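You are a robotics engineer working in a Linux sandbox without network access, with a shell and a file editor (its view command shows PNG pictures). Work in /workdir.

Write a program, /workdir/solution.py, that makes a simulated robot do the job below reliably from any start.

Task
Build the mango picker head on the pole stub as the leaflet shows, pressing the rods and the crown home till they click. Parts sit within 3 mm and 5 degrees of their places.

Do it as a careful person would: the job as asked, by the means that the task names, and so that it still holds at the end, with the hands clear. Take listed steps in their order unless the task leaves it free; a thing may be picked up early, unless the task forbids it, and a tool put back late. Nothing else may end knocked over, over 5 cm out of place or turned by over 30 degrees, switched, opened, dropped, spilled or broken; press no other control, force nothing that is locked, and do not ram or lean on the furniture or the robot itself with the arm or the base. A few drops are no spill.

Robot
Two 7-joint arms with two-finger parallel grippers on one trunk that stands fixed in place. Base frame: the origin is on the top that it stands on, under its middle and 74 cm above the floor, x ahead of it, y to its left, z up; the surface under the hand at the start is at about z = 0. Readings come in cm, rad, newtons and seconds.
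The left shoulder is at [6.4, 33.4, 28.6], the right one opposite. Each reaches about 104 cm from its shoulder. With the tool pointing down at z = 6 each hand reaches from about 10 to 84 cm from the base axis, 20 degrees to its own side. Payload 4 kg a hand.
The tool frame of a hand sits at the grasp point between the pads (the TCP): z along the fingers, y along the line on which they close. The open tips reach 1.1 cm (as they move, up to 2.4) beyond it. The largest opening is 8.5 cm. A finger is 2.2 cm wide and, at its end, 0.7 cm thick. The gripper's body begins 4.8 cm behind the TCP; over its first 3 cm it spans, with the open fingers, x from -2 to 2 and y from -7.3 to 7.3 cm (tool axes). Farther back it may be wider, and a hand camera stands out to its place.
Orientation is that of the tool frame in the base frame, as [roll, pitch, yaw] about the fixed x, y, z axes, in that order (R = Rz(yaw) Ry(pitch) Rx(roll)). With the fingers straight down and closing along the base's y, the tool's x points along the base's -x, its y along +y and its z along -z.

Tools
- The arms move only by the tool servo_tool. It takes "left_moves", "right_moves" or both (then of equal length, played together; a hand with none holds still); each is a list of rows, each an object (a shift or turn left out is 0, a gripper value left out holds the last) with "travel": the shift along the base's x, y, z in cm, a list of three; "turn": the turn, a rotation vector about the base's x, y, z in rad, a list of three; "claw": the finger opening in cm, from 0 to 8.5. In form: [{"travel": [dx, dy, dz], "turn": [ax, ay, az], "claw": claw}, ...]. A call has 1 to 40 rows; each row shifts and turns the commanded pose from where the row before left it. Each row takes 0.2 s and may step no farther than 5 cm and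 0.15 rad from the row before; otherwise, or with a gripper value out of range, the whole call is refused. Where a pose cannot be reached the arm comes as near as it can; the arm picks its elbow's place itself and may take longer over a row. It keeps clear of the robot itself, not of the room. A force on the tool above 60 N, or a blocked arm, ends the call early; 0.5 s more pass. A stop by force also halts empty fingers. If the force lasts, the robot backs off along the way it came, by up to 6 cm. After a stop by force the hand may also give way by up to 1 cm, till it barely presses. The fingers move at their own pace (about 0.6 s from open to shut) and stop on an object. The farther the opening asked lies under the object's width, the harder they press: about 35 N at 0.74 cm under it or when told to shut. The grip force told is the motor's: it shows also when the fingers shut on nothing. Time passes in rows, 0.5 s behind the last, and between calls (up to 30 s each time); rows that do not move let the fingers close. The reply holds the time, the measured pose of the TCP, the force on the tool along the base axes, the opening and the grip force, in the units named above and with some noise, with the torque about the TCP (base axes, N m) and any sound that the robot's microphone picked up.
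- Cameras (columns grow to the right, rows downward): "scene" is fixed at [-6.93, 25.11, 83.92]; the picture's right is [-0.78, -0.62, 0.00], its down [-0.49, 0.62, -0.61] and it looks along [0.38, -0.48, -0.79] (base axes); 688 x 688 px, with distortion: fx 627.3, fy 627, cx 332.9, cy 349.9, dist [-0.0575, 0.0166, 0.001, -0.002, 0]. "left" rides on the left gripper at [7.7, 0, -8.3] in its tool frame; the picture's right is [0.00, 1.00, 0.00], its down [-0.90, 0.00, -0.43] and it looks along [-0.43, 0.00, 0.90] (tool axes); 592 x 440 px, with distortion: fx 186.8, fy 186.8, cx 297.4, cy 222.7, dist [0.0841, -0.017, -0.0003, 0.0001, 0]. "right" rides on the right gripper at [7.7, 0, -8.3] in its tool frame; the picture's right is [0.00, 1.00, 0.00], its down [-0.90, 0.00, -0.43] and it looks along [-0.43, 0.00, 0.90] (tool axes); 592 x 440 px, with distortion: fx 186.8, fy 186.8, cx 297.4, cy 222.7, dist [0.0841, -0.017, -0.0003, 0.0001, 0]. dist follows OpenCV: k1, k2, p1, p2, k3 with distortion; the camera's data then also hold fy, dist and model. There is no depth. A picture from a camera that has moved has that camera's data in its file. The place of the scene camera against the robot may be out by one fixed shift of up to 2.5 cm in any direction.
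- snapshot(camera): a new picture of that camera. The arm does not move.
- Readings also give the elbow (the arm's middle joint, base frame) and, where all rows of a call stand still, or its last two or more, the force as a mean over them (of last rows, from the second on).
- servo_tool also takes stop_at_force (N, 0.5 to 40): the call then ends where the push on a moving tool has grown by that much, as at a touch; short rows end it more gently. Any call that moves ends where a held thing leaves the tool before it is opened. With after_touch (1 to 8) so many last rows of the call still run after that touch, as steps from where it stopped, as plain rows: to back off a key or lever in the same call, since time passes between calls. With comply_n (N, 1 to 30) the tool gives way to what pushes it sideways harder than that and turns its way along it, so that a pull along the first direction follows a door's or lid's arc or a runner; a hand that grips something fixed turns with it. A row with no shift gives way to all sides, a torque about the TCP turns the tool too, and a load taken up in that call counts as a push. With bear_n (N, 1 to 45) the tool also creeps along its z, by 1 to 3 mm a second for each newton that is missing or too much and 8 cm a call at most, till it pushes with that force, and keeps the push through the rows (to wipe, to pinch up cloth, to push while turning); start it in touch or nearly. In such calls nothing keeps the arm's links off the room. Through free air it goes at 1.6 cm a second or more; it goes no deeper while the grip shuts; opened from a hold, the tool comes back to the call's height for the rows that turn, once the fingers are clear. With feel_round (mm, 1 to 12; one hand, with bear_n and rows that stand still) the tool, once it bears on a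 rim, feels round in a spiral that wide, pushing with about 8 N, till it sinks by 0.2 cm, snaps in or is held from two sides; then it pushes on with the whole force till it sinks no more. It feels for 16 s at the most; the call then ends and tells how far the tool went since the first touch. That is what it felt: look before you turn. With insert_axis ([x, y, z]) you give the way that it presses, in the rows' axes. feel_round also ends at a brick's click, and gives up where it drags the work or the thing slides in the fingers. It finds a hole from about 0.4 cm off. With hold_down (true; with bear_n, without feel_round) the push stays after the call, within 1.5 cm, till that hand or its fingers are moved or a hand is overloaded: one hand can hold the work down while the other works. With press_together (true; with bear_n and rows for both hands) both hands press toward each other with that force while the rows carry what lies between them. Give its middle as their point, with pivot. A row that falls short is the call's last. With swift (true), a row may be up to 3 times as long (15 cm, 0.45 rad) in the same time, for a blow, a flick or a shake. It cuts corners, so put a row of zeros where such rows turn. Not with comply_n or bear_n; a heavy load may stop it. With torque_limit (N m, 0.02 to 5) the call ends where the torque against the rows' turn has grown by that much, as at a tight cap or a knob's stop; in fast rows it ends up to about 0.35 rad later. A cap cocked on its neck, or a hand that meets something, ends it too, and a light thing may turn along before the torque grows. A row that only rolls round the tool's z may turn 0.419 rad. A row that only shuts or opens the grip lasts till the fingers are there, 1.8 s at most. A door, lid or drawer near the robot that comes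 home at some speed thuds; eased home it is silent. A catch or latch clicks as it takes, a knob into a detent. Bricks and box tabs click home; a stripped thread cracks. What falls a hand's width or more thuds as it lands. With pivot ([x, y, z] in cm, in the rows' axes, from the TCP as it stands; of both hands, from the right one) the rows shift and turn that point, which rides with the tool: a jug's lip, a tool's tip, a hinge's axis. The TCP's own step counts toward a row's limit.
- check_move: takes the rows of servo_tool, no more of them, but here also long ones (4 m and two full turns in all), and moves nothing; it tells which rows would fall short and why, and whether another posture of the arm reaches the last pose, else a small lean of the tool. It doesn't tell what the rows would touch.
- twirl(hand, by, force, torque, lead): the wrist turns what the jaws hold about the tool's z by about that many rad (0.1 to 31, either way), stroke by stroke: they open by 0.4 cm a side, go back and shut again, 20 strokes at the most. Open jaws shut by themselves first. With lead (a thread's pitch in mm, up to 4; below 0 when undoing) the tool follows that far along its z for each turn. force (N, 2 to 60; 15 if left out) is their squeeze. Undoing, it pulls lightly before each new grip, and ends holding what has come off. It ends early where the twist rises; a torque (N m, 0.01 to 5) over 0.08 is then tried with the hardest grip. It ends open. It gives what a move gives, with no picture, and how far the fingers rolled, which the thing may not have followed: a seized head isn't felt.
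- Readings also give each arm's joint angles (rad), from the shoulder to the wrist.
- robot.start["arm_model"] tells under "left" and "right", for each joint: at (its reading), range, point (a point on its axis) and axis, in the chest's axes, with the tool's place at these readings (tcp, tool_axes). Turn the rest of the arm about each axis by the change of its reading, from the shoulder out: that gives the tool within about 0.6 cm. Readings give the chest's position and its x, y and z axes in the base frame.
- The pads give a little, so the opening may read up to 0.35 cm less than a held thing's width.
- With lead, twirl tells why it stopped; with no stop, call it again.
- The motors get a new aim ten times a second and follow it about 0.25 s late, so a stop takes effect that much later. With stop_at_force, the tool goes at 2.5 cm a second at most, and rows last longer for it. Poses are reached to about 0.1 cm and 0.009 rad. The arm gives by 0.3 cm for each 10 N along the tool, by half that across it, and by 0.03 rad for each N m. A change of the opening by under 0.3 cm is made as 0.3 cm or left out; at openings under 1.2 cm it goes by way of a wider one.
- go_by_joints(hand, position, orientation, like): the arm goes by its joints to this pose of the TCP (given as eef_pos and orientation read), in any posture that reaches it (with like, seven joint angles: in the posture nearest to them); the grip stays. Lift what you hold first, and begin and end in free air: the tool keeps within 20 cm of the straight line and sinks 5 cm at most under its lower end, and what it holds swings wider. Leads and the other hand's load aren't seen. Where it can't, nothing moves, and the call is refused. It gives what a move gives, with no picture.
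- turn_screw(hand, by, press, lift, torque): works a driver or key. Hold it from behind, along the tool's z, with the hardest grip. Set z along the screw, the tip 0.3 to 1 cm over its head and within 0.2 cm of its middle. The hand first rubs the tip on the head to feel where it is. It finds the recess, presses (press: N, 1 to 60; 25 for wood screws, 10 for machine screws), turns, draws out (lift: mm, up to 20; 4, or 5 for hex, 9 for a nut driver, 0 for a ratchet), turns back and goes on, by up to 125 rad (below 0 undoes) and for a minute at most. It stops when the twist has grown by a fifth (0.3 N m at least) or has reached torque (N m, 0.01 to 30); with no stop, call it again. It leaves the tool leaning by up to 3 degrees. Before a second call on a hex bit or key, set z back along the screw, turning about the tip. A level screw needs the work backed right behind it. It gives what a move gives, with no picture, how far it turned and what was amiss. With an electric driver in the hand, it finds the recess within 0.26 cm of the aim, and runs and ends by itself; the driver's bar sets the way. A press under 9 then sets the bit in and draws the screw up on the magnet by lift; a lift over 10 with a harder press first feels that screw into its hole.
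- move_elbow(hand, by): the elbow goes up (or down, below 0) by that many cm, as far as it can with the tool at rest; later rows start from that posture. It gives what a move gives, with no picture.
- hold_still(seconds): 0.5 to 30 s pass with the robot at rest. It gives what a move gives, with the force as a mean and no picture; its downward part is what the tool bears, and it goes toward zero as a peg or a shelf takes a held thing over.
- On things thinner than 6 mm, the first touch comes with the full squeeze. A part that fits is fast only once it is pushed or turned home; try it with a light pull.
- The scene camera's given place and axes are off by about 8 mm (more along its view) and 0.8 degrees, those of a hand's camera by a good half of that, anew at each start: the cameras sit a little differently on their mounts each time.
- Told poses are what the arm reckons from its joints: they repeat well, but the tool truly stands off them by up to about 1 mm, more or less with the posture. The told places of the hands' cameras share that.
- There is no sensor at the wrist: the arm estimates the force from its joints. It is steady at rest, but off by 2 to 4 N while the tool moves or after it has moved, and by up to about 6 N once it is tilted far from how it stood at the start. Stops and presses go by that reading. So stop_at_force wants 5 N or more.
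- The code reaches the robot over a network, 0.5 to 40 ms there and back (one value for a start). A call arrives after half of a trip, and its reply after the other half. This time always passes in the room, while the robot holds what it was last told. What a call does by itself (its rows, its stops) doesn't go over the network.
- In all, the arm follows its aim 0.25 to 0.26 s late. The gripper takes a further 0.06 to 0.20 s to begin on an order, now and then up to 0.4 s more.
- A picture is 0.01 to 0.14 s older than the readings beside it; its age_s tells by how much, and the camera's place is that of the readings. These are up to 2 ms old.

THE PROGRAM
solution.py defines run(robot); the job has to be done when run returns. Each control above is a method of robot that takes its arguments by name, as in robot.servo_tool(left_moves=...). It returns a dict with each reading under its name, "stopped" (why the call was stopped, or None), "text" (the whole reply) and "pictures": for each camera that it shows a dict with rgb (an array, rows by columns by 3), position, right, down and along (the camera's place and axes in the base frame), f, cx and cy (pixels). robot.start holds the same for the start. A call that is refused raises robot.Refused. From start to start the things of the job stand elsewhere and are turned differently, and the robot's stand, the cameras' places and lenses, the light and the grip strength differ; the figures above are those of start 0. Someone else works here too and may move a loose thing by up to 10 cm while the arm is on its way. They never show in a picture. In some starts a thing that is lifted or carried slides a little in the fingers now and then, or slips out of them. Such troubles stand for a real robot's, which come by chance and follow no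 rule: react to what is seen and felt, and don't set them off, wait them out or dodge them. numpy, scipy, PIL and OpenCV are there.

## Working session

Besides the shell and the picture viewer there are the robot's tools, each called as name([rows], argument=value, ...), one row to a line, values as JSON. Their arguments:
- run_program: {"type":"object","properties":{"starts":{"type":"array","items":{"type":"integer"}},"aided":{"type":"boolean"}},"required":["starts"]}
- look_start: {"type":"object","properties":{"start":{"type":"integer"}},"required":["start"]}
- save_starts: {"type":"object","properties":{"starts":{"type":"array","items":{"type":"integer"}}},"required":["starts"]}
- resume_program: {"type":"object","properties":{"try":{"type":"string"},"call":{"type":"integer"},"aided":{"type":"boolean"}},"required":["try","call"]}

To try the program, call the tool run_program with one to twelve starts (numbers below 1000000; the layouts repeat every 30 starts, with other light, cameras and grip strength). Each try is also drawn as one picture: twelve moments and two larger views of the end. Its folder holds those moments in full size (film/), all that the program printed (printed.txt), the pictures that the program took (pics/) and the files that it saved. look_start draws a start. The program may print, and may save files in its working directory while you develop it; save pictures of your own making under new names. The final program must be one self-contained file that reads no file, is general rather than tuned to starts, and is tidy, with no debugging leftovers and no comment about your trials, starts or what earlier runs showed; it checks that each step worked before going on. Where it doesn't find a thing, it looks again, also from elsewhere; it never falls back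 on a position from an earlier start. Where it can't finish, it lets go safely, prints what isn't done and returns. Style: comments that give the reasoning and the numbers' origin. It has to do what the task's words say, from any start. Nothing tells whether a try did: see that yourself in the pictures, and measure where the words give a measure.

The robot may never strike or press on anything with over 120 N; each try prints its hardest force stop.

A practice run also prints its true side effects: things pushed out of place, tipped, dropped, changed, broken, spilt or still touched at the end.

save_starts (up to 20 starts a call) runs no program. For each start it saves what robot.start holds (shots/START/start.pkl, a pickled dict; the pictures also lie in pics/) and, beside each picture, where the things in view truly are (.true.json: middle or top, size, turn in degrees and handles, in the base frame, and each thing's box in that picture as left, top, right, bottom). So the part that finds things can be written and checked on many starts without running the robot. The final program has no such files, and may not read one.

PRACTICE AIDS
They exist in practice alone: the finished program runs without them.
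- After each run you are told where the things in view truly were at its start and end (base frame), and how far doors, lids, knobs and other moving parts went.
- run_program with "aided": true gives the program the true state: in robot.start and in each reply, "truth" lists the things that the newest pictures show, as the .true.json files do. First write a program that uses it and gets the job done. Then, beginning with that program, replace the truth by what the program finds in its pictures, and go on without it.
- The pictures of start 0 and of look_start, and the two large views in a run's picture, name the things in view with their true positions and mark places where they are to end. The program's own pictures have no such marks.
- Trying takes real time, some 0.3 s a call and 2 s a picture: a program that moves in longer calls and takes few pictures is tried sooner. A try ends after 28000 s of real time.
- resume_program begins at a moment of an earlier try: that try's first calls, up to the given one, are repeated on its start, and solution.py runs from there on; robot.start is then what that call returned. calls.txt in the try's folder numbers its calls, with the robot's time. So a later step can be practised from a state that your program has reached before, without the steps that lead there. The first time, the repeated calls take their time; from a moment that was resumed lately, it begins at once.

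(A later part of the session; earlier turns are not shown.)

View /workdir/runs/018_start3/film.png

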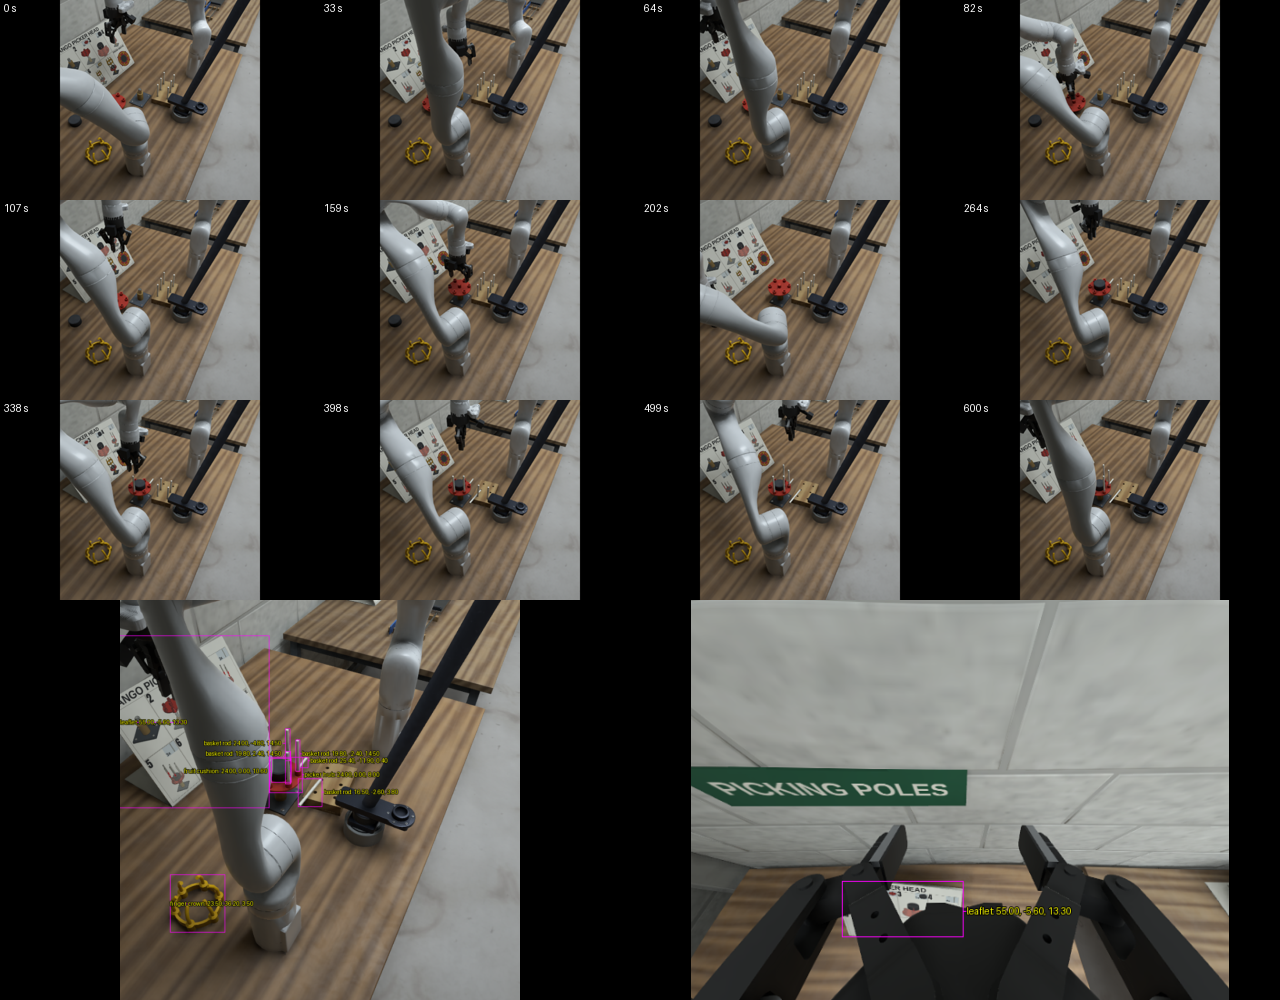

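```bash
cd /workdir/dev; wc -l p*.py; cat p1_shapes.py
```

```text
   378 p1_shapes.py
   248 p2_v1.py
   347 p2_vision.py
   180 p3_motion.py
   165 p3_v1.py
   626 p4_task.py
   438 p4_v1.py
   119 p9_log.py
  2501 total
"""Builds the mango picker head on the pole stub, in the leaflet's order:
hub on the hex spigot, cushion on the hub's peg, three neighbouring rods, the
other three, crown on the rods. Rods and crown are pressed till they click.

Every part is found by colour, measured by fitting its known outline to the
hand camera's pictures, and measured again in the fingers before it is set in.
Lengths are in cm, angles in rad and forces in N, in the base frame.
"""
import itertools
from dataclasses import dataclass

import cv2
import numpy as np
from scipy.spatial.transform import Rotation

X, Y, Z = np.eye(3)
PI = np.pi


# ---------------------------------------------------------------- geometry

def rot(vector):
    return Rotation.from_rotvec(vector).as_matrix()


def rotvec(matrix):
    return Rotation.from_matrix(matrix).as_rotvec()


def norm(v):
    return np.linalg.norm(v, axis=-1)


def unit(v):
    return v / np.maximum(norm(v), 1e-12)[..., None]


def wrap(angle, period=2 * PI):
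    return (angle + period / 2) % period - period / 2


def heading(angle):
    return np.array([np.cos(angle), np.sin(angle), 0.0])


def swing(a, b):
    """The shortest rotation that takes direction a to direction b."""
    axis = np.cross(a, b)
    return rot(unit(axis) * np.arctan2(norm(axis), a @ b))


def ring(radius, count, z=0.0, first=0.0):
    return np.array([radius * heading(first + 2 * PI * k / count) + z * Z for k in range(count)])


def corners(x, y, z=0.0):
    return np.array([(x, y, z), (-x, y, z), (-x, -y, z), (x, -y, z)], float)


def grid(xs, ys, zs):
    return np.array(list(itertools.product(xs, ys, zs)), float)


def border(x, y, z=0.0, count=4):
    """Points along the four sides of a rectangle."""
    c = corners(x, y, z)
    return np.vstack([np.linspace(a, b, count, endpoint=False) for a, b in zip(c, np.roll(c, -1, 0))])


class Pose:
    """A rigid placement: point in parent = R @ point + p."""

    def __init__(self, p=(0, 0, 0), R=None):
        self.p = np.array(p, float)
        self.R = np.eye(3) if R is None else R

    def __matmul__(self, other):
        return Pose(self(other.p), self.R @ other.R)

    def __call__(self, points):
        return np.asarray(points, float) @ self.R.T + self.p

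    def inv(self):
        return Pose(-self.p @ self.R, self.R.T)

    def shifted(self, by):
        return Pose(self.p + by, self.R)

    def turned(self, by, about):
        return Pose(rot(by) @ (self.p - about) + about, rot(by) @ self.R)

    @property
    def axis(self):
        return self.R[:, 2]

    @property
    def lean(self):
        """Angle between the own z and straight up."""
        return np.arccos(np.clip(self.R[2, 2], -1, 1))

    @property
    def yaw(self):
        level = swing(self.axis, Z) @ self.R
        return np.arctan2(level[1, 0], level[0, 0])


def upright(p, yaw=0.0):
    return Pose(p, rot(Z * yaw))


def balls(a, b, radius):
    """A capsule as a chain of balls: rows of x, y, z and radius."""
    a, b = np.array(a, float), np.array(b, float)
    centres = np.linspace(a, b, int(norm(b - a) / radius) + 2)
    return np.c_[centres, np.full(len(centres), radius)]


def placed(pose, chain):
    return np.c_[pose(chain[:, :3]), chain[:, 3]]


def gap(a, b):
    return (norm(a[:, None, :3] - b[:, :3]) - a[:, None, 3] - b[:, 3]).min()


class Shape:
    """A part as convex solids (for hiding and clearance) and edge samples (for fitting)."""

    def __init__(self):
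        self.points = np.zeros((0, 3))
        self.tangents = np.zeros((0, 3))
        self.flanks = np.zeros((0, 7))  # cylinder stations: centre, axis, radius
        self.solids = np.zeros((0, 14, 4))  # 14 planes each: normal . x <= offset

    def _edge(self, points, tangents):
        self.points = np.vstack([self.points, points])
        self.tangents = np.vstack([self.tangents, tangents])

    def solid(self, normals, offsets):
        planes = np.c_[normals, offsets]
        self.solids = np.concatenate([self.solids, planes[None, np.arange(14) % len(planes)]])

    def line(self, a, b, count):
        a, b = np.array(a, float), np.array(b, float)
        self._edge(a + (np.arange(count)[:, None] + 0.5) / count * (b - a), np.tile(unit(b - a), (count, 1)))

    def circle(self, centre, radius, count, axis=Z):
        out = ring(1, count, first=PI / count) @ swing(Z, axis).T
        self._edge(np.array(centre) + radius * out, np.cross(axis, out))

    def cylinder(self, a, b, radius, stations=0, rims=(0, 0)):
        a, b = np.array(a, float), np.array(b, float)
        axis = unit(b - a)
        for k in range(stations):
            self.flanks = np.vstack([self.flanks, np.r_[a + (k + 0.5) / stations * (b - a), axis, radius]])
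        for centre, count in zip((a, b), rims):
            if count:
                self.circle(centre, radius, count, axis)
        out = ring(1, 12) @ swing(Z, axis).T  # an inscribed 12-gon never hides its own rims
        self.solid(np.r_[out, [axis, -axis]], np.r_[out @ a + radius * np.cos(PI / 12), axis @ b, -axis @ a])

    def prism(self, outline, z0, z1, foot=0, top=0, upright_edges=0):
        """outline runs anticlockwise; the counts are samples on each edge."""
        normals, offsets = [Z, -Z], [z1, -z0]
        for a, b in zip(outline, np.roll(outline, -1, 0)):
            normals.append(unit(np.cross(b - a, Z)))
            offsets.append(normals[-1] @ a)
            for start, end, count in ((a + z0 * Z, b + z0 * Z, foot), (a + z1 * Z, b + z1 * Z, top),
                                      (a + z0 * Z, a + z1 * Z, upright_edges)):
                if count:
                    self.line(start, end, count)
        self.solid(normals, offsets)

    def add(self, other, offset):
        """Takes in another shape, shifted by offset."""
        self._edge(other.points + offset, other.tangents)
        self.flanks = np.vstack([self.flanks, other.flanks + np.r_[offset, np.zeros(4)]])
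        solids = other.solids.copy()
        solids[..., 3] += solids[..., :3] @ offset
        self.solids = np.concatenate([self.solids, solids])

    def outline(self, eye):
        """Edge samples and their directions; cylinder flanks depend on the eye's place."""
        centre, axis, radius = self.flanks[:, :3], self.flanks[:, 3:6], self.flanks[:, 6:]
        to_eye = eye - centre
        to_eye -= axis * (to_eye * axis).sum(1, keepdims=True)
        k = np.minimum(radius / np.maximum(norm(to_eye), 1e-6)[:, None], 1)
        across = np.cross(axis, unit(to_eye)) * np.sqrt(1 - k * k) * radius
        centre = centre + unit(to_eye) * k * radius
        return (np.vstack([self.points, centre + across, centre - across]),
                np.vstack([self.tangents, axis, axis]))

    def hides(self, points, eye):
        """Which lines of sight from the eye to the points pass through a solid."""
        normals, offsets = self.solids[..., :3], self.solids[..., 3] - 0.03
        near = (points @ normals.reshape(-1, 3).T).reshape(len(points), *offsets.shape) - offsets
        far = normals @ eye - offsets
        cross = near / np.where(near == far, 1e-9, near - far)
        enter = np.where(near > 0, np.where(far > 0, 2, cross), 0).max(2)
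        leave = np.where((far > 0) & (near <= 0), cross, 1).min(2)
        return (enter < leave).any(1)

    def distance(self, points):
        """Distance to the solids, a little too small near their corners."""
        planes = self.solids.reshape(-1, 4)
        return (points @ planes[:, :3].T - planes[:, 3]).reshape(len(points), -1, 14).max(2).min(1)


# ------------------------------------------------------------------- parts
# Sizes were measured by fitting these outlines to close pictures from many
# sides. Each part's origin is the middle of its foot.

PITCH_RADIUS = 4.8  # circle of the six sockets, on hub and crown alike
SIXTH = PI / 3
POLE_TOP = 5.0  # the hub's sleeve comes to rest here
SPIGOT_TOP = 7.7
DISC_TOP = 4.0  # on the hub; cushion and rods come to rest here
SOCKET_TOP = 5.4
PEG_TOP = 6.0
PEG_WIDTH = 1.8
CUSHION_WIDTH = 5.8
CUSHION_HEIGHT = 3.1
ROD_WIDTH = 0.8
ROD_LENGTH = 11.0
CROWN_DEPTH = 1.2  # how far the rods reach into the crown
BLOCK_TOP = 3.4
BLOCK_HOLES = grid((-5, 0, 5), (-2.75, 2.75), (0.8,))  # where the rods' feet stand


class Part(Shape):
    """A shape with what the search needs to know of it.

    probes: (colour, points, weight); a positive weight wants that colour at
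    the points, a negative one wants it absent. period: the turn about its z
    after which it looks the same, 0 if it is round.
    """

    def __init__(self, name, period, radius, height):
        super().__init__()
        self.name, self.period, self.radius, self.height = name, period, radius, height
        self.probes = []

    @property
    def balls(self):
        """The part as rows of x, y, z and radius, to keep it clear of others while it is carried."""
        return np.r_[np.c_[self.points, np.zeros(len(self.points))][::4], self.flanks[:, [0, 1, 2, 6]]]


def make_stub():
    part = Part("pole stub", PI, 1.6, SPIGOT_TOP)
    part.prism(corners(5, 4), 0, 0.56, foot=10, top=10)
    for screw in corners(3.8, 2.8, 0.7):
        part.circle(screw, 0.4, 10)
    part.cylinder((0, 0, 0.56), (0, 0, POLE_TOP), 1.6, 6, (20, 20))
    # The spigot's flats face along the plate's long side, as the hub's sockets do.
    part.prism(ring(0.95, 6, first=PI / 6), POLE_TOP, 7.45, top=3, upright_edges=4)
    part.prism(ring(0.78, 6, first=PI / 6), 7.45, SPIGOT_TOP, top=3)
    part.probes = [("grey", border(4.2, 3.2, 0.5), 1.3), ("grey", border(6.2, 5.2), -1),
                   ("grey", grid((0,), (0,), (1, 2, 3, 4)), -0.5)]
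    return part


def make_hub():
    part = Part("hub", SIXTH, 5.8, PEG_TOP)
    part.cylinder((0, 0, 0), (0, 0, 3.4), 1.6, 4, (20, 0))
    part.cylinder((0, 0, 3.4), (0, 0, 3.8), 5.8)
    part.circle((0, 0, 3.95), 5.82, 72)
    for socket in ring(PITCH_RADIUS, 6):
        part.cylinder(socket + DISC_TOP * Z, socket + SOCKET_TOP * Z, 0.89, 3, (12, 16))
        part.circle(socket + 5.38 * Z, 0.42, 12)
    part.cylinder((0, 0, DISC_TOP), (0, 0, 5.82), PEG_WIDTH / 2, 3, (12, 16))
    part.probes = [("red", np.r_[ring(5.2, 12, 4), ring(2.5, 6, 4)], 1), ("red", ring(7, 16, 4), -1),
                   ("grey", ring(7.5, 16, 4), -0.5)]
    return part


def make_cushion(width=CUSHION_WIDTH):
    """The foam cushion; in a grip it is squashed to that width along its y."""
    part = Part("cushion", 0, CUSHION_WIDTH / 2, CUSHION_HEIGHT)
    part.cylinder((0, 0, 0), (0, 0, 2.76), part.radius, 5 if width == CUSHION_WIDTH else 0, (40, 48))
    part.cylinder((0, 0, 2.76), (0, 0, CUSHION_HEIGHT), 2.6)
    part.points[:, 1] *= width / CUSHION_WIDTH
    part.solids[..., 1] /= width / CUSHION_WIDTH
    part.probes = [("dark", np.r_[ring(2.3, 10, 3), ring(1, 4, 3), ring(2.3, 6, 1)], 1),
                   ("grey", ring(4.6, 16, 2), -1)]
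    return part


def make_crown():
    part = Part("crown", SIXTH, 5.75, 6.9)
    for radius, z in itertools.product((4.48, 5.11), (0.3, 1.8)):
        part.circle((0, 0, z), radius, 54)
    for a, b in zip(ring(1, 18), ring(1, 18, first=PI / 9)):
        part.prism(np.array([5.11 * a, 5.11 * b, 4.55 * b, 4.55 * a]), 0.3, 1.8)
    inside = [ring(PITCH_RADIUS, 18, 1)]
    for out in ring(1, 6):
        part.cylinder(PITCH_RADIUS * out, PITCH_RADIUS * out + 1.8 * Z, 0.93, 2, (12, 14))
        # Each finger rises straight and then bends inward in two pieces.
        knots = [r * out + z * Z for r, z in ((4.8, 1.8), (4.8, 4.13), (4.23, 5.79), (3.31, 6.63))]
        for k in range(3):
            part.cylinder(knots[k], knots[k + 1], 0.36, 3, (0, 10 if k == 2 else 0))
        inside.append(knots[1:3])
    part.probes = [("yellow", np.vstack(inside), 1.2), ("yellow", np.r_[ring(1.5, 6, 1), ring(7.5, 12, 1)], -0.7),
                   ("red", ring(3, 6, 1), -0.5), ("grey", np.r_[ring(1.5, 6, 1), ring(7, 12, 1)], -0.5)]
    return part


def make_rod():
    part = Part("rod", 0, ROD_WIDTH / 2, ROD_LENGTH)
    part.cylinder((0, 0, 0.08), (0, 0, ROD_LENGTH - 0.08), part.radius, 24, (12, 12))
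    part.probes = [("steel", grid((0,), (0,), np.arange(0.25, ROD_LENGTH, 0.5)), 1)]
    return part


def make_block():
    part = Part("rod block", PI, 7.8, BLOCK_TOP)
    part.prism(corners(7.8, 5.2), 0, BLOCK_TOP, foot=8, top=20, upright_edges=3)
    for hole in BLOCK_HOLES:
        part.circle((*hole[:2], BLOCK_TOP), 0.48, 8)
    top = np.r_[border(7.0, 4.4, BLOCK_TOP, 6), grid((-2.5, 2.5), (-2, 0, 2), (BLOCK_TOP,))]
    part.probes = [("pale", top, 1.2), ("pale", border(8.8, 6.2, BLOCK_TOP, 6), -1)]
    return part


def make_leaflet():
    """A card 42 wide that leans back by 30 degrees, on a foot 19.3 deep."""
    part = Part("leaflet", 2 * PI, 21, 26.5)
    up, out = np.array([0, 0.5, 0.866]), np.array([0, -0.866, 0.5])

    def face(x, s):
        return x * X - 9.65 * Y + s * up

    rim = [face(-21, 0), face(21, 0), face(21, 30.6), face(-21, 30.6)]
    for a, b in zip(rim, np.roll(rim, -1, 0)):
        part.line(a, b, 24)
    part.solid([out, X, -X, Y, Z, -Z], [out @ rim[0], 21, 21, 9.65, 26.5, 0])
    rows = (1.2, 8, 15, 22)
    paper = [face(x, 1.2) for x in range(-16, 17, 4)] + [face(x, s) for x in (-19.8, -10, 0, 10, 19.8) for s in rows]
    beside = [face(x, 0) - 1.5 * Y for x in range(-20, 21, 4)] + [face(x, s) for x in (-23, 23) for s in rows[:2]]
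    part.probes = [("paper", np.array(paper), 1), ("paper", np.array(beside), -1)]
    return part


STUB, HUB, CUSHION, CROWN = make_stub(), make_hub(), make_cushion(), make_crown()
ROD, BLOCK, LEAFLET = make_rod(), make_block(), make_leaflet()


class Thing:
    """A part at a pose."""

    def __init__(self, part, pose):
        self.part, self.pose = part, pose

    @property
    def middle(self):
        return self.pose(Z * self.part.height / 2)

    def hides(self, points, eye):
        back = self.pose.inv()
        return self.part.hides(back(points), back(eye))

    def distance(self, points):
        return self.part.distance(self.pose.inv()(points))


def tip_reach(opening):
    """How far the finger tips reach beyond the TCP: 2.4 shut, 1.1 open, on the links' arc."""
    return np.interp(opening, (0, 2, 4, 6, 8.5), (2.4, 2.35, 2.2, 1.85, 1.1))


def gripper_shape(opening):
    """Pads, finger links and body in the tool frame, a little large, to mask them in pictures."""
    shape, tip, half = Shape(), tip_reach(opening), opening / 2
    boxes = ((1.2, half - 0.08, half + 0.85, tip - 4, tip + 0.1), (0.9, half, half + 1.5, tip - 4, tip - 0.4),
             (1.5, half, half + 3.3, tip - 6.5, tip - 3.6), (2.1, 0, max(4, half + 3.3), -9, tip - 5.8))
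    for (x, y0, y1, z0, z1), side in itertools.product(boxes, (1, -1)):
        shape.prism(corners(x, (y1 - y0) / 2) + side * (y0 + y1) / 2 * Y, z0, z1)
    return shape
```

```bash
cd /workdir/dev; cat p2_vision.py
```

```text
# ------------------------------------------------------------------ vision

def sample(image, uv):
    """The image at sub-pixel places; uv is rows x columns x 2."""
    uv = uv.astype(np.float32)
    return cv2.remap(image, uv[..., 0], uv[..., 1], cv2.INTER_LINEAR, borderMode=cv2.BORDER_REPLICATE)


def ramp(values, low, high):
    return np.clip((values - low) / (high - low), 0, 1)


class Camera:
    """What is learnt about one hand camera while working."""

    def __init__(self):
        self.mount = np.zeros(6)  # true minus told pose: shift and turn in the camera's axes
        self.wood = None  # the table's colour, which stands in for a white balance


class View:
    """One picture, with the gripper as it stood then."""

    def __init__(self, picture, camera, tool, opening):
        self.camera, self.tool = camera, tool
        axes = np.c_[picture["right"], picture["down"], picture["along"]]
        self.told = Pose(picture["position"], Rotation.from_matrix(axes).as_matrix())
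        self.focal = np.array([picture["f"], picture.get("fy", picture["f"])])
        self.centre = np.array([picture["cx"], picture["cy"]])
        self.dist = np.array(picture.get("dist", np.zeros(5)))
        self.gripper = Thing(gripper_shape(opening), tool)
        rgb = picture["rgb"].astype(np.float32)
        self.size = np.array(rgb.shape[1::-1])
        # Roots even out the grain between dark and bright; colour counts for more than shading.
        r, g, b = np.sqrt(cv2.GaussianBlur(rgb, (0, 0), 0.6) + 10).transpose(2, 0, 1)
        self.features = np.dstack([(r + g + b) / 3, 2 * (r - g), 1.5 * (b - g)])
        r, g, b = np.log(cv2.GaussianBlur(rgb, (0, 0), 0.8) + 8).transpose(2, 0, 1)
        self.tones = np.dstack([g, r + b - 2 * g, b - r])  # brightness, red against yellow, coolness
        self.blue = b
        self._colours = None

    def pose(self, mount=None):
        mount = self.camera.mount if mount is None else mount
        return self.told @ Pose(mount[:3], rot(mount[3:]))

    def project(self, points, mount=None):
        local = self.pose(mount).inv()(points)
        x, y = np.clip(local[:, :2] / np.maximum(local[:, 2:], 1e-3), -50, 50).T
        k1, k2, p1, p2, k3 = self.dist
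        r2 = np.minimum(x * x + y * y, 4)  # the lens polynomial folds back outside the picture
        gain = 1 + r2 * (k1 + r2 * (k2 + r2 * k3))
        return np.c_[x * gain + 2 * p1 * x * y + p2 * (r2 + 2 * x * x),
                     y * gain + 2 * p2 * x * y + p1 * (r2 + 2 * y * y)] * self.focal + self.centre

    def shows(self, uv):
        return ((uv > 3) & (uv < self.size - 4)).all(1)

    @property
    def colours(self):
        """Maps from 0 to 1 of the parts' colours, and "clear" where the gripper is not in the way.

        The limits lie between the tones measured on the parts and on the
        table, in logarithms relative to the table.
        """
        if self._colours is None:
            upper = self.tones[:250].reshape(-1, 3)[::7]  # the rows that the gripper leaves free
            if self.camera.wood is None:
                self.camera.wood = np.median(upper[upper[:, 2] < np.percentile(upper[:, 2], 60)], axis=0)
            woody = norm(upper[:, 1:] - self.camera.wood[1:]) < 0.15
            exposure = np.median(upper[woody, 0]) if woody.sum() > 500 else self.camera.wood[0]
            light, redness, cool = (self.tones - np.r_[exposure, self.camera.wood[1:]]).transpose(2, 0, 1)
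            grey = ramp(cool, 0.15, 0.32) * (1 - ramp(np.abs(redness), 0.2, 0.3))
            pale = ramp(light / 3 - redness, 0.04, 0.14) * (1 - ramp(-redness, 0.2, 0.3)) * (1 - grey)
            # A rod is a bright line under 13 pixels wide; wood grain stands out by less than 0.2 in blue.
            thin = cv2.morphologyEx(self.blue, cv2.MORPH_TOPHAT, np.ones((13, 13), np.uint8))
            self._colours = {
                "red": ramp(redness, 0.15, 0.3), "yellow": ramp(-redness, 0.2, 0.4), "grey": grey, "pale": pale,
                "dark": grey * ramp(-light, 0, 0.2), "paper": grey * ramp(light, -0.1, 0.1),
                "steel": grey * ramp(thin, 0.2, 0.45), "clear": np.ones_like(grey)}
            self._colours = {name: image.astype(np.float32) for name, image in self._colours.items()}
            self.ignore(self.gripper)
        return self._colours

    def ignore(self, thing):
        """Leaves the pixels that show the thing, and 8 more all round, out of the search by colour."""
        columns, rows = np.meshgrid(np.arange(0, self.size[0], 4), np.arange(0, self.size[1], 4))
        rays = np.c_[(np.c_[columns.ravel(), rows.ravel()] - self.centre) / self.focal, np.ones(rows.size)]
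        covered = thing.hides(self.pose()(150 * rays), self.pose().p).reshape(rows.shape)
        covered = cv2.dilate(covered.astype(np.uint8), np.ones((5, 5), np.uint8))
        self.colours["clear"] *= 1 - cv2.resize(covered, tuple(self.size), interpolation=cv2.INTER_NEAREST)


def colour_at(views, colour, points, least=1):
    """The mean of a colour at the points over the views that show them; less where fewer than least do."""
    total, seen = 0, 0
    for view in views:
        uv = view.project(points)
        u, v = np.clip(uv + 0.5, 0, view.size - 1).astype(int).T
        weight = view.shows(uv) * view.colours["clear"][v, u]
        total, seen = total + weight * view.colours[colour][v, u], seen + weight
    return total / np.maximum(seen, least)


def colour_search(part, views, centre, span):
    """The best three poses, with their scores, of a part that stands on the table within span of centre.

    The pictures are mapped onto level planes at the probes' heights, so that
    moving the part is a mere shift of those maps. What no picture shows adds nothing.
    """
    cell, pad = 0.5, int(2 * (part.radius + 8))
    size = 2 * int(span / cell) + 1
    steps = (np.arange(size + 2 * pad) - size // 2 - pad) * cell
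    xs, ys = np.meshgrid(centre[0] + steps, centre[1] + steps, indexing="ij")
    planes = {}

    def plane(colour, z):
        if (colour, z) not in planes:
            points = np.c_[xs.ravel(), ys.ravel(), np.full(xs.size, z)]
            planes[colour, z] = colour_at(views, colour, points).reshape(xs.shape)
        return planes[colour, z]

    yaws = np.arange(0, part.period - 1e-6, min(0.2, 1.2 / part.radius)) if part.period else [0.0]
    scores = np.zeros((len(yaws), size, size), np.float32)
    for score, yaw in zip(scores, yaws):
        for colour, points, weight in part.probes:
            for x, y, z in upright((0, 0, 0), yaw)(points):
                i, j = pad + round(x / cell), pad + round(y / cell)
                score += weight / len(points) * plane(colour, round(2 * z) / 2)[i:i + size, j:j + size]
    best, found = scores.max(0), []
    for _ in range(3):
        i, j = np.unravel_index(best.argmax(), best.shape)
        place = np.array([xs[pad + i, 0], ys[0, pad + j], 0])
        found.append((float(best[i, j]), upright(place, yaws[scores[:, i, j].argmax()])))
        best[max(i - 8, 0):i + 9, max(j - 8, 0):j + 9] = -9
    return found


class Match:
    """The picture's edges that lie within window pixels of a thing's outline."""

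    def __init__(self, view, thing, window, others=(), visible=None):
        self.view, self.part = view, thing.part
        eye = view.pose().p
        local, tangents = thing.part.outline(thing.pose.inv()(eye))
        points = thing.pose(local)
        uv = view.project(points)
        if visible is None:
            visible = view.shows(uv)
            for blocker in (view.gripper, thing, *others):
                if visible.any():
                    visible[visible] = ~blocker.hides(points[visible], eye)
        self.visible, self.local, uv = visible, local[visible], uv[visible]
        along = unit(view.project(points[visible] + 0.01 * tangents[visible] @ thing.pose.R.T) - uv)
        self.normals = np.c_[-along[:, 1], along[:, 0]]
        self.uv, self.weights, self.quality = uv, np.zeros(len(uv)), 0.0
        if len(uv) < 8:
            return
        offsets = np.arange(-window - 1.5, window + 1.6, 0.5)
        across = uv[:, None] + offsets[None, :, None] * self.normals[:, None]
        profile = sum(sample(view.features, across + k * along[:, None]) for k in (-1, 0, 1)) / 3
        step, offsets = norm(profile[:, 4:] - profile[:, :-4]), offsets[3:-3]
        before, here, after = step[:, :-2], step[:, 1:-1], step[:, 2:]
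        merit = ((here > before) & (here >= after)) * here * np.exp(-(offsets / window) ** 2)
        pick = np.arange(len(uv)), merit.argmax(1)
        a, b, c = before[pick], here[pick], after[pick]
        offset = offsets[pick[1]] + np.clip(0.25 * (a - c) / np.minimum(a - 2 * b + c, -1e-6), -0.5, 0.5)
        self.uv = uv + offset[:, None] * self.normals
        self.weights = (merit[pick] > 0) * ramp(b, 0.35, 1.85)  # grain alone stays under 0.35
        self.quality = float(np.mean(np.minimum(2.5 * self.weights, 1) * np.exp(-offset ** 2)))

    def misfit(self, pose, mount=None):
        return ((self.view.project(pose(self.local), mount) - self.uv) * self.normals).sum(1)


def robust_solve(residuals, weights, x, scale):
    """One reweighted Gauss-Newton step; x counts in standard deviations of its prior."""
    r = residuals(x)
    jacobian = np.array([(residuals(x + 1e-3 * e) - r) / 1e-3 for e in np.eye(len(x))]).T
    step = np.zeros(len(x))
    for _ in range(4):
        w = weights / (1 + ((r + jacobian @ step) / scale) ** 2)
        step = -np.linalg.solve(jacobian.T @ (jacobian * w[:, None]) + np.eye(len(x)), jacobian.T @ (w * r) + x)
    return x + step


ON_TABLE = (2, 2, 0, 0, 0, 0.3)  # spreads of shift and turn for a part that stands on a known level
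WIDE, CLOSE = (8, 6, 4, 3, 2, 1.5), (3, 2, 1.5)  # search windows in pixels, step by step


def fit(thing, views, spread, windows, others=(), axes=None, pivot=None):
    """The pose at which the thing's outline lies on the edges, and the share of the outline found.

    spread says how far it may be off, along and about the axes through pivot.
    """
    axes = np.eye(3) if axes is None else axes
    pivot = thing.middle if pivot is None else pivot
    free = np.diag(np.array(spread, float))[:, np.array(spread) > 0]

    def pose(x):
        twist = free @ x
        return thing.pose.turned(axes @ twist[3:], pivot).shifted(axes @ twist[:3])

    x, visible = np.zeros(free.shape[1]), [None] * len(views)
    for k, window in enumerate((*windows, 1.5)):
        if k == len(windows) - 2:
            visible = [None] * len(views)
        moved = Thing(thing.part, pose(x))
        matches = [Match(view, moved, window, others, seen) for view, seen in zip(views, visible)]
        visible = [match.visible for match in matches]
        weights = np.concatenate([match.weights for match in matches])
        if k == len(windows) or len(weights) < 8:
            break
        x = robust_solve(lambda x: np.concatenate([match.misfit(pose(x)) for match in matches]),
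                         weights, x, 0.3 * window)
    return moved.pose, sum(match.quality * len(match.weights) for match in matches) / max(len(weights), 1)


def find(part, views, centre, span, others=(), spread=ON_TABLE):
    """The pose of a part that stands on the table within span of centre, or None.

    A true match has a colour score over 0.55 and 30 % of its outline on edges
    even from afar; wood grain and the leaflet's drawings fall short in one of the two.
    """
    best, best_merit = None, 0
    for score, start in colour_search(part, views, centre, span):
        if score < 0.4 or any(other.distance(start(Z * part.height / 2)[None])[0] < 0 for other in others):
            continue
        # Colour tells nothing of the hub's turn, so the outline is tried every 15 degrees.
        for turn in np.arange(4 if part is HUB else 1) * SIXTH / 4:
            pose, quality = fit(Thing(part, start @ upright((0, 0, 0), turn)), views, spread, WIDE, others)
            if quality > 0.2 and score + 2 * quality > max(best_merit, 1.1):
                best, best_merit = pose, score + 2 * quality
    return best


def distinct(part, poses, count):
    """The first count of the poses that differ in place or lean."""
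    kept, middle = [], Z * part.height / 2
    for pose in poses:
        if all(norm(pose(middle) - old(middle)) > 1.5 or abs(pose.axis @ old.axis) < 0.95 for old in kept):
            kept.append(pose)
        if len(kept) == count:
            break
    return kept


def colour_guesses(part, views, centre, span, others):
    """Poses of a part in any attitude that its colour suggests, the likeliest first.

    Random points that have the colour from several sides seed random poses,
    the best of which then climb to the best agreement with the probes.
    """
    rng, middle = np.random.default_rng(0), Z * part.height / 2
    colour, marks, _ = part.probes[0]
    points = rng.uniform((-span, -span, 0), (span, span, 1), (10 ** 6, 3)) + centre * (1, 1, 0)
    points[:, 2] = 28 * points[:, 2] ** 2  # up to the top of the head, and densest on the table
    strength = colour_at(views, colour, points, 2)
    seeds = points[np.argsort(-strength)[:min(np.sum(strength > 0.4), 20000)]]
    for other in others:
        seeds = seeds[other.distance(seeds) > 0.15] if len(seeds) else seeds
    if not len(seeds):
        return []

    def score(R, middles):
        total = 0
        for colour, probes, weight in part.probes:
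            points = (probes - middle) @ R.transpose(0, 2, 1) + middles[:, None]
            values = colour_at(views, colour, points.reshape(-1, 3), 2).reshape(len(R), -1)
            total = total + weight * (values * (points[..., 2] > -0.3)).mean(1)
        return total

    def ranked(R, middles, least):
        scores = score(R, middles)
        return (Pose(middles[k] - R[k] @ middle, R[k]) for k in np.argsort(-scores)[:1000] if scores[k] > least)

    R = Rotation.random(20000, 0).as_matrix()
    R[R[:, 2, 2] < 0, :, 1:] *= -1  # upside down, a part cannot be taken; a rod is the same either way
    middles = rng.choice(seeds, len(R)) - (R @ (rng.choice(marks, len(R)) - middle)[..., None])[..., 0]
    starts = distinct(part, ranked(R, middles, -9), 60)
    R, middles = np.array([pose.R for pose in starts]), np.array([pose(middle) for pose in starts])
    for step in np.geomspace(1, 0.1, 12):
        noise = rng.normal(0, step, (len(R), 30, 6)) * (np.arange(30) > 0)[:, None]  # the first of 30 stays put
        R = rot(0.2 * noise[..., 3:].reshape(-1, 3)) @ np.repeat(R, 30, 0)
        middles = (middles[:, None] + noise[..., :3]).reshape(-1, 3)
        best = 30 * np.arange(len(starts)) + score(R, middles).reshape(-1, 30).argmax(1)
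        R, middles = R[best], middles[best]
    guesses = distinct(part, ranked(R, middles, 0.3), 12)
    if part is ROD:  # of a standing rod only the top is bright
        tops = seeds[seeds[:, 2] > ROD_LENGTH - 0.5]
        guesses += distinct(part, (Pose(top - Z * ROD_LENGTH) for top in tops[:1000]), 8)
    return guesses


def settled(part, pose):
    """The pose laid exactly on the table if it nearly is so: a rod along it, another part on its foot."""
    ends = pose([0 * Z, part.height * Z])
    if part is ROD and np.abs(ends[:, 2] - part.radius).max() < 0.3:
        return Pose(np.r_[pose.p[:2], part.radius], swing(pose.axis, unit(pose.axis * (1, 1, 0))) @ pose.R)
    if part is not ROD and pose.p[2] < 0.8 and pose.lean < 0.12:
        return upright(ends.mean(0) * (1, 1, 0), pose.yaw)
    return pose


def find_fallen(part, views, centre, span, others, hints=()):
    """The pose of a part that may lie anyhow, also on other things, or None. Hints are poses worth trying."""
    best, best_merit = None, 0.4
    for guess in [*hints, *colour_guesses(part, views, centre, span, others)]:
        for turn in np.arange(4 if part is HUB else 1) * SIXTH / 4:
            start = guess @ upright((0, 0, 0), turn)
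            spread = (1, 1, 1, 0.2, 0.2, 0.2 * bool(part.period))
            pose, quality = fit(Thing(part, start), views, spread, WIDE, others, axes=start.R)
            # A mere coincidence of edges does not hold from every side, or it floats, or lies in something else.
            matches = [Match(view, Thing(part, pose), 1.5, others) for view in views]
            shares = [match.quality for match in matches if match.visible.mean() > 0.2]
            points = placed(pose, part.balls)
            gaps = np.min([points[:, 2]] + [other.distance(points[:, :3]) for other in others], axis=0)
            rests = (gaps - points[:, 3]).min() < 0.6 and np.median(gaps) > 0.15
            if len(shares) >= 2 and rests and (quality + min(shares)) / 2 > best_merit:
                best, best_merit = settled(part, pose), (quality + min(shares)) / 2
    return best


def calibrate(camera, matches, stub, others):
    """Solves for the camera's mount from the stub's edges as seen from several sides.

    Returns the stub's pose and the share of its outline found in the worst view.
    """
    first = upright(stub.p * (1, 1, 0), stub.yaw)
    spread = np.array([0.5, 0.5, 0.8, 0.01, 0.01, 0.01, 2, 2, 0.1, 0.1])  # of the mount as told, then of the stub

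    def unpack(x):
        x = x * spread
        return x[:6], first.turned(Z * x[9], first.p).shifted(x[6:9])

    def residuals(x):
        mount, pose = unpack(x)
        return np.concatenate([match.misfit(pose, mount) for match in matches])

    x = np.zeros(10)
    for scale in (20, 3, 1, 0.6, 0.45, 0.45):
        x = robust_solve(residuals, np.concatenate([match.weights for match in matches]), x, scale)
        camera.mount, stub = unpack(x)
        if scale <= 1:
            matches = [Match(match.view, Thing(STUB, stub), 1.5, others) for match in matches]
    return stub, min(match.quality for match in matches)
```

```bash
cd /workdir/dev; cat p3_motion.py
```

```text
# ------------------------------------------------------------------ motion

class Trouble(Exception):
    """Something went other than planned; the step has to be looked at anew."""


def down(yaw, pitch=0.0):
    """Fingers down, camera toward -x at yaw 0; pitch swings the fingers away from the camera."""
    return rot(Z * yaw) @ rot(-Y * pitch) @ np.diag([-1.0, 1.0, -1.0])


def hand_yaw(tool):
    return Pose(R=tool.R @ down(0)).yaw


def hand_balls(opening):
    """The hand in the tool frame: the pads to size, all behind them up to 1 cm too large."""
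    tip, half = tip_reach(opening), opening / 2
    finger = np.vstack([balls((-0.7, half + 0.4, tip - z), (0.7, half + 0.4, tip - z), 0.45) for z in (0.45, 1.3)]
                       + [balls((0, half + 0.5, tip - 2.2), (0, half + 0.8, tip - 3.6), 1.2),
                          balls((0, half + 1.6, tip - 5.4), (0, max(half, 2.5) + 1, -8.5), 2)])
    return np.vstack([finger, finger * (1, -1, 1, 1), balls((0, 0, -10), (0, 0, -HAND), 5.2),
                      balls((-4.7, 0, -9.5), (7.5, 0, -9.5), 3.2), balls((6, -2.5, -16), (6, 2.5, -16), 3.5)])


UPPER_ARM, FOREARM, HAND = 42.1, 31.45, 30.95  # from the arm model
# The camera mast between the arms, as the hand cameras show it: foot, plate and pole.
MAST = np.vstack([balls((0, 0, 0), (0, 0, 5), 5.4), balls((-9, 0, 9.5), (6, 0, 9.5), 3.4),
                  balls((0, 0, 11), (-17, 0, 70), 3)])


def make_stand():
    """The mast's foot and the arms' columns, whose grey edges are not to be taken for a part."""
    shape = Shape()
    shape.prism(corners(10, 6.5) - 2 * X, 0, 13)
    for y in (-33, 33):
        shape.cylinder((6, y, 0), (6, y, 34), 7.5)
    return Thing(shape, Pose())


class Arm:
    """One arm: its last readings, its postures and its plain moves."""

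    def __init__(self, robot, side):
        self.robot, self.side = robot, side
        self.sign = 1 if side == "left" else -1
        self.shoulder = np.array([6, 33 * self.sign, 28.55])
        self.column = balls(self.shoulder * (1, 1, 0), self.shoulder, 6)
        self.ready = Pose((36, 16 * self.sign, 40), down(-self.sign * PI / 2))  # over the table, looking across it
        self.park = Pose((55, 27 * self.sign, 75), rot(-Y * 1.05) @ down(PI))  # high enough for the other to pass
        self.parked = np.r_[self.links(self.park), placed(self.park, hand_balls(8.5))]
        self.camera = Camera()
        self.clicks = 0
        self.read(robot.start)
        self.aim = self.pose  # the commanded pose, from which the next rows count

    def read(self, reply):
        orientation = Rotation.from_euler("xyz", reply[f"{self.side}_orientation"])
        self.pose = Pose(reply[f"{self.side}_eef_pos"], orientation.as_matrix())
        self.force = np.array(reply[f"{self.side}_contact_force"])
        self.opening = reply[f"{self.side}_grip_width"]
        heard = str(reply.get("heard"))
        self.clicks += heard.count("snap") + heard.count("click")
        if "out of reach" in reply.get("text", ""):  # a row that falls short is the call's last
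            return reply.get("stopped") or f"the {self.side} arm fell short of its goal"
        return reply.get("stopped")

    def posture(self, tool):
        """Joint angles with the elbow straight above the line from shoulder to wrist."""
        reach = tool.p - HAND * tool.axis - self.shoulder
        span, azimuth = norm(reach), np.arctan2(reach[1], reach[0])
        cosines = ((UPPER_ARM ** 2 + span ** 2 - FOREARM ** 2) / (2 * UPPER_ARM * span),
                   (span ** 2 - UPPER_ARM ** 2 - FOREARM ** 2) / (2 * UPPER_ARM * FOREARM))
        opened, elbow = np.arccos(np.clip(cosines, -1, 1))
        lift = np.arccos(reach[2] / span) - opened
        M = rot(-Y * (lift + elbow)) @ rot(-Z * azimuth) @ tool.R @ rot(Z * PI)
        return np.array([-self.sign * azimuth, lift, 0, elbow, self.sign * np.arctan2(M[1, 2], M[0, 2]),
                         np.arccos(np.clip(M[2, 2], -1, 1)), self.sign * np.arctan2(M[2, 1], -M[2, 0])])

    def strain(self, tool):
        """0 for an easy posture, 1 where a joint is a little short of its limit."""
        elbow, swivel, wrist, roll = np.abs(self.posture(tool)[3:])
        return max(0, (0.9 - elbow) / 0.7, (elbow - 2.2) / 0.3, (swivel - 1) / 1.5, (wrist - 1.7) / 0.3,
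                   (roll - 1.8) / 1.05)

    def links(self, tool):
        azimuth, lift = self.posture(tool)[:2] * (-self.sign, 1)
        elbow = self.shoulder + UPPER_ARM * (np.sin(lift) * heading(azimuth) + np.cos(lift) * Z)
        return np.r_[balls(self.shoulder, elbow, 6), balls(elbow, tool.p - HAND * tool.axis, 5.5)]

    def arc(self, goal):
        """Poses from here to the goal round the shoulder, the wrist rolling the way that its range allows."""
        def polar(tool):
            x, y, _ = tool.p - self.shoulder
            azimuth, yaw = np.arctan2(y, x), hand_yaw(tool)
            rolled = azimuth + PI - self.sign * self.posture(tool)[6]
            return np.r_[np.hypot(x, y), azimuth, tool.p[2], rolled + wrap(yaw - rolled), rotvec(down(yaw).T @ tool.R)]

        def way(*knots):
            for a, b in zip(knots, knots[1:]):
                count = max(np.hypot(b[0] - a[0], (b[1] - a[1]) * max(a[0], b[0])) / 2.5, norm(b[3:] - a[3:]) / 0.14)
                for s in np.linspace(a, b, int(count) + 1, endpoint=False):
                    yield Pose(self.shoulder * (1, 1, 0) + s[0] * heading(s[1]) + s[2] * Z, down(s[3]) @ rot(s[4:]))
            yield goal

        # The wrist cannot bend far back toward the shoulder, so a leaning hand may have to stand up on the way.
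        start, end = polar(self.pose), polar(goal)
        ways = [list(way(start, *((start + share * (end - start)) * (1, 1, 1, 1, 0, 0, 0) for share in shares), end))
                for shares in ((), (0.25, 0.75), (0.05, 0.95))]
        return min(ways, key=lambda poses: max(1, *(self.strain(pose.shifted(5 * Z)) for pose in poses[1:])))

    def call(self, control, **arguments):
        try:
            return self.read(control(**arguments))
        except self.robot.Refused as refusal:
            raise Trouble(f"a move was refused: {refusal}") from None

    def play(self, rows, **options):
        """Plays the rows and returns why they were stopped, if they were."""
        for k in range(0, len(rows), 40):
            stopped = self.call(self.robot.servo_tool, **{f"{self.side}_moves": rows[k:k + 40]}, **options)
            if stopped:
                self.aim = self.pose
                return stopped
        return None

    def move(self, path, step, **options):
        rows = []
        for pose in path:
            shift, turn = pose.p - self.aim.p, rotvec(pose.R @ self.aim.R.T)
            count = int(max(norm(shift) / step, norm(turn) / 0.145) + 0.999) or 1
            rows += [{"travel": (shift / count).tolist(), "turn": (turn / count).tolist()}] * count
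            self.aim = pose
        return self.play(rows, **options)

    def follow(self, *path, step=1.5):
        """Moves through free air along the poses, and ends within the joints' steps of about 1 mm."""
        for _ in range(3):
            stopped = self.move(path, step)
            if stopped:
                raise Trouble(stopped)
            miss = path[-1].inv() @ self.pose
            if norm(miss.p) < 0.16 and norm(rotvec(miss.R)) < 0.012:
                return
            self.aim, path = self.pose, path[-1:]
        if norm(miss.p) > 1:
            raise Trouble(f"the {self.side} arm does not get to its goal")

    def rise(self, by):
        self.follow(Pose(np.r_[self.aim.p[:2], self.pose.p[2] + by], self.aim.R))

    def rise_to(self, z):
        """Goes up to that height, or as far as the arm can."""
        if self.pose.p[2] < z:
            self.move([Pose(np.r_[self.aim.p[:2], z], self.aim.R)], 1.5)

    def feel(self, shift, force, step):
        """Shifts the tool step by step, and tells whether a touch of that force ended it."""
        stopped = self.move([self.aim.shifted(shift)], step, stop_at_force=force)
        if stopped and "as much as was asked" not in stopped:
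            raise Trouble(stopped)
        return bool(stopped)

    def claw(self, opening):
        self.play([{"claw": float(np.clip(opening, 0, 8.5))}])

    def jump(self, tool):
        """Goes by the joints, which also brings the arm into the posture that the planning assumes."""
        stopped = self.call(self.robot.go_by_joints, hand=self.side, position=tool.p.tolist(),
                            orientation=Rotation.from_matrix(tool.R).as_euler("xyz").tolist(),
                            like=self.posture(tool).tolist())
        self.aim = self.pose
        if stopped:
            raise Trouble(stopped)

    def look(self):
        picture = self.robot.snapshot(camera=self.side)["pictures"][self.side]
        return View(picture, self.camera, self.pose, self.opening)
```

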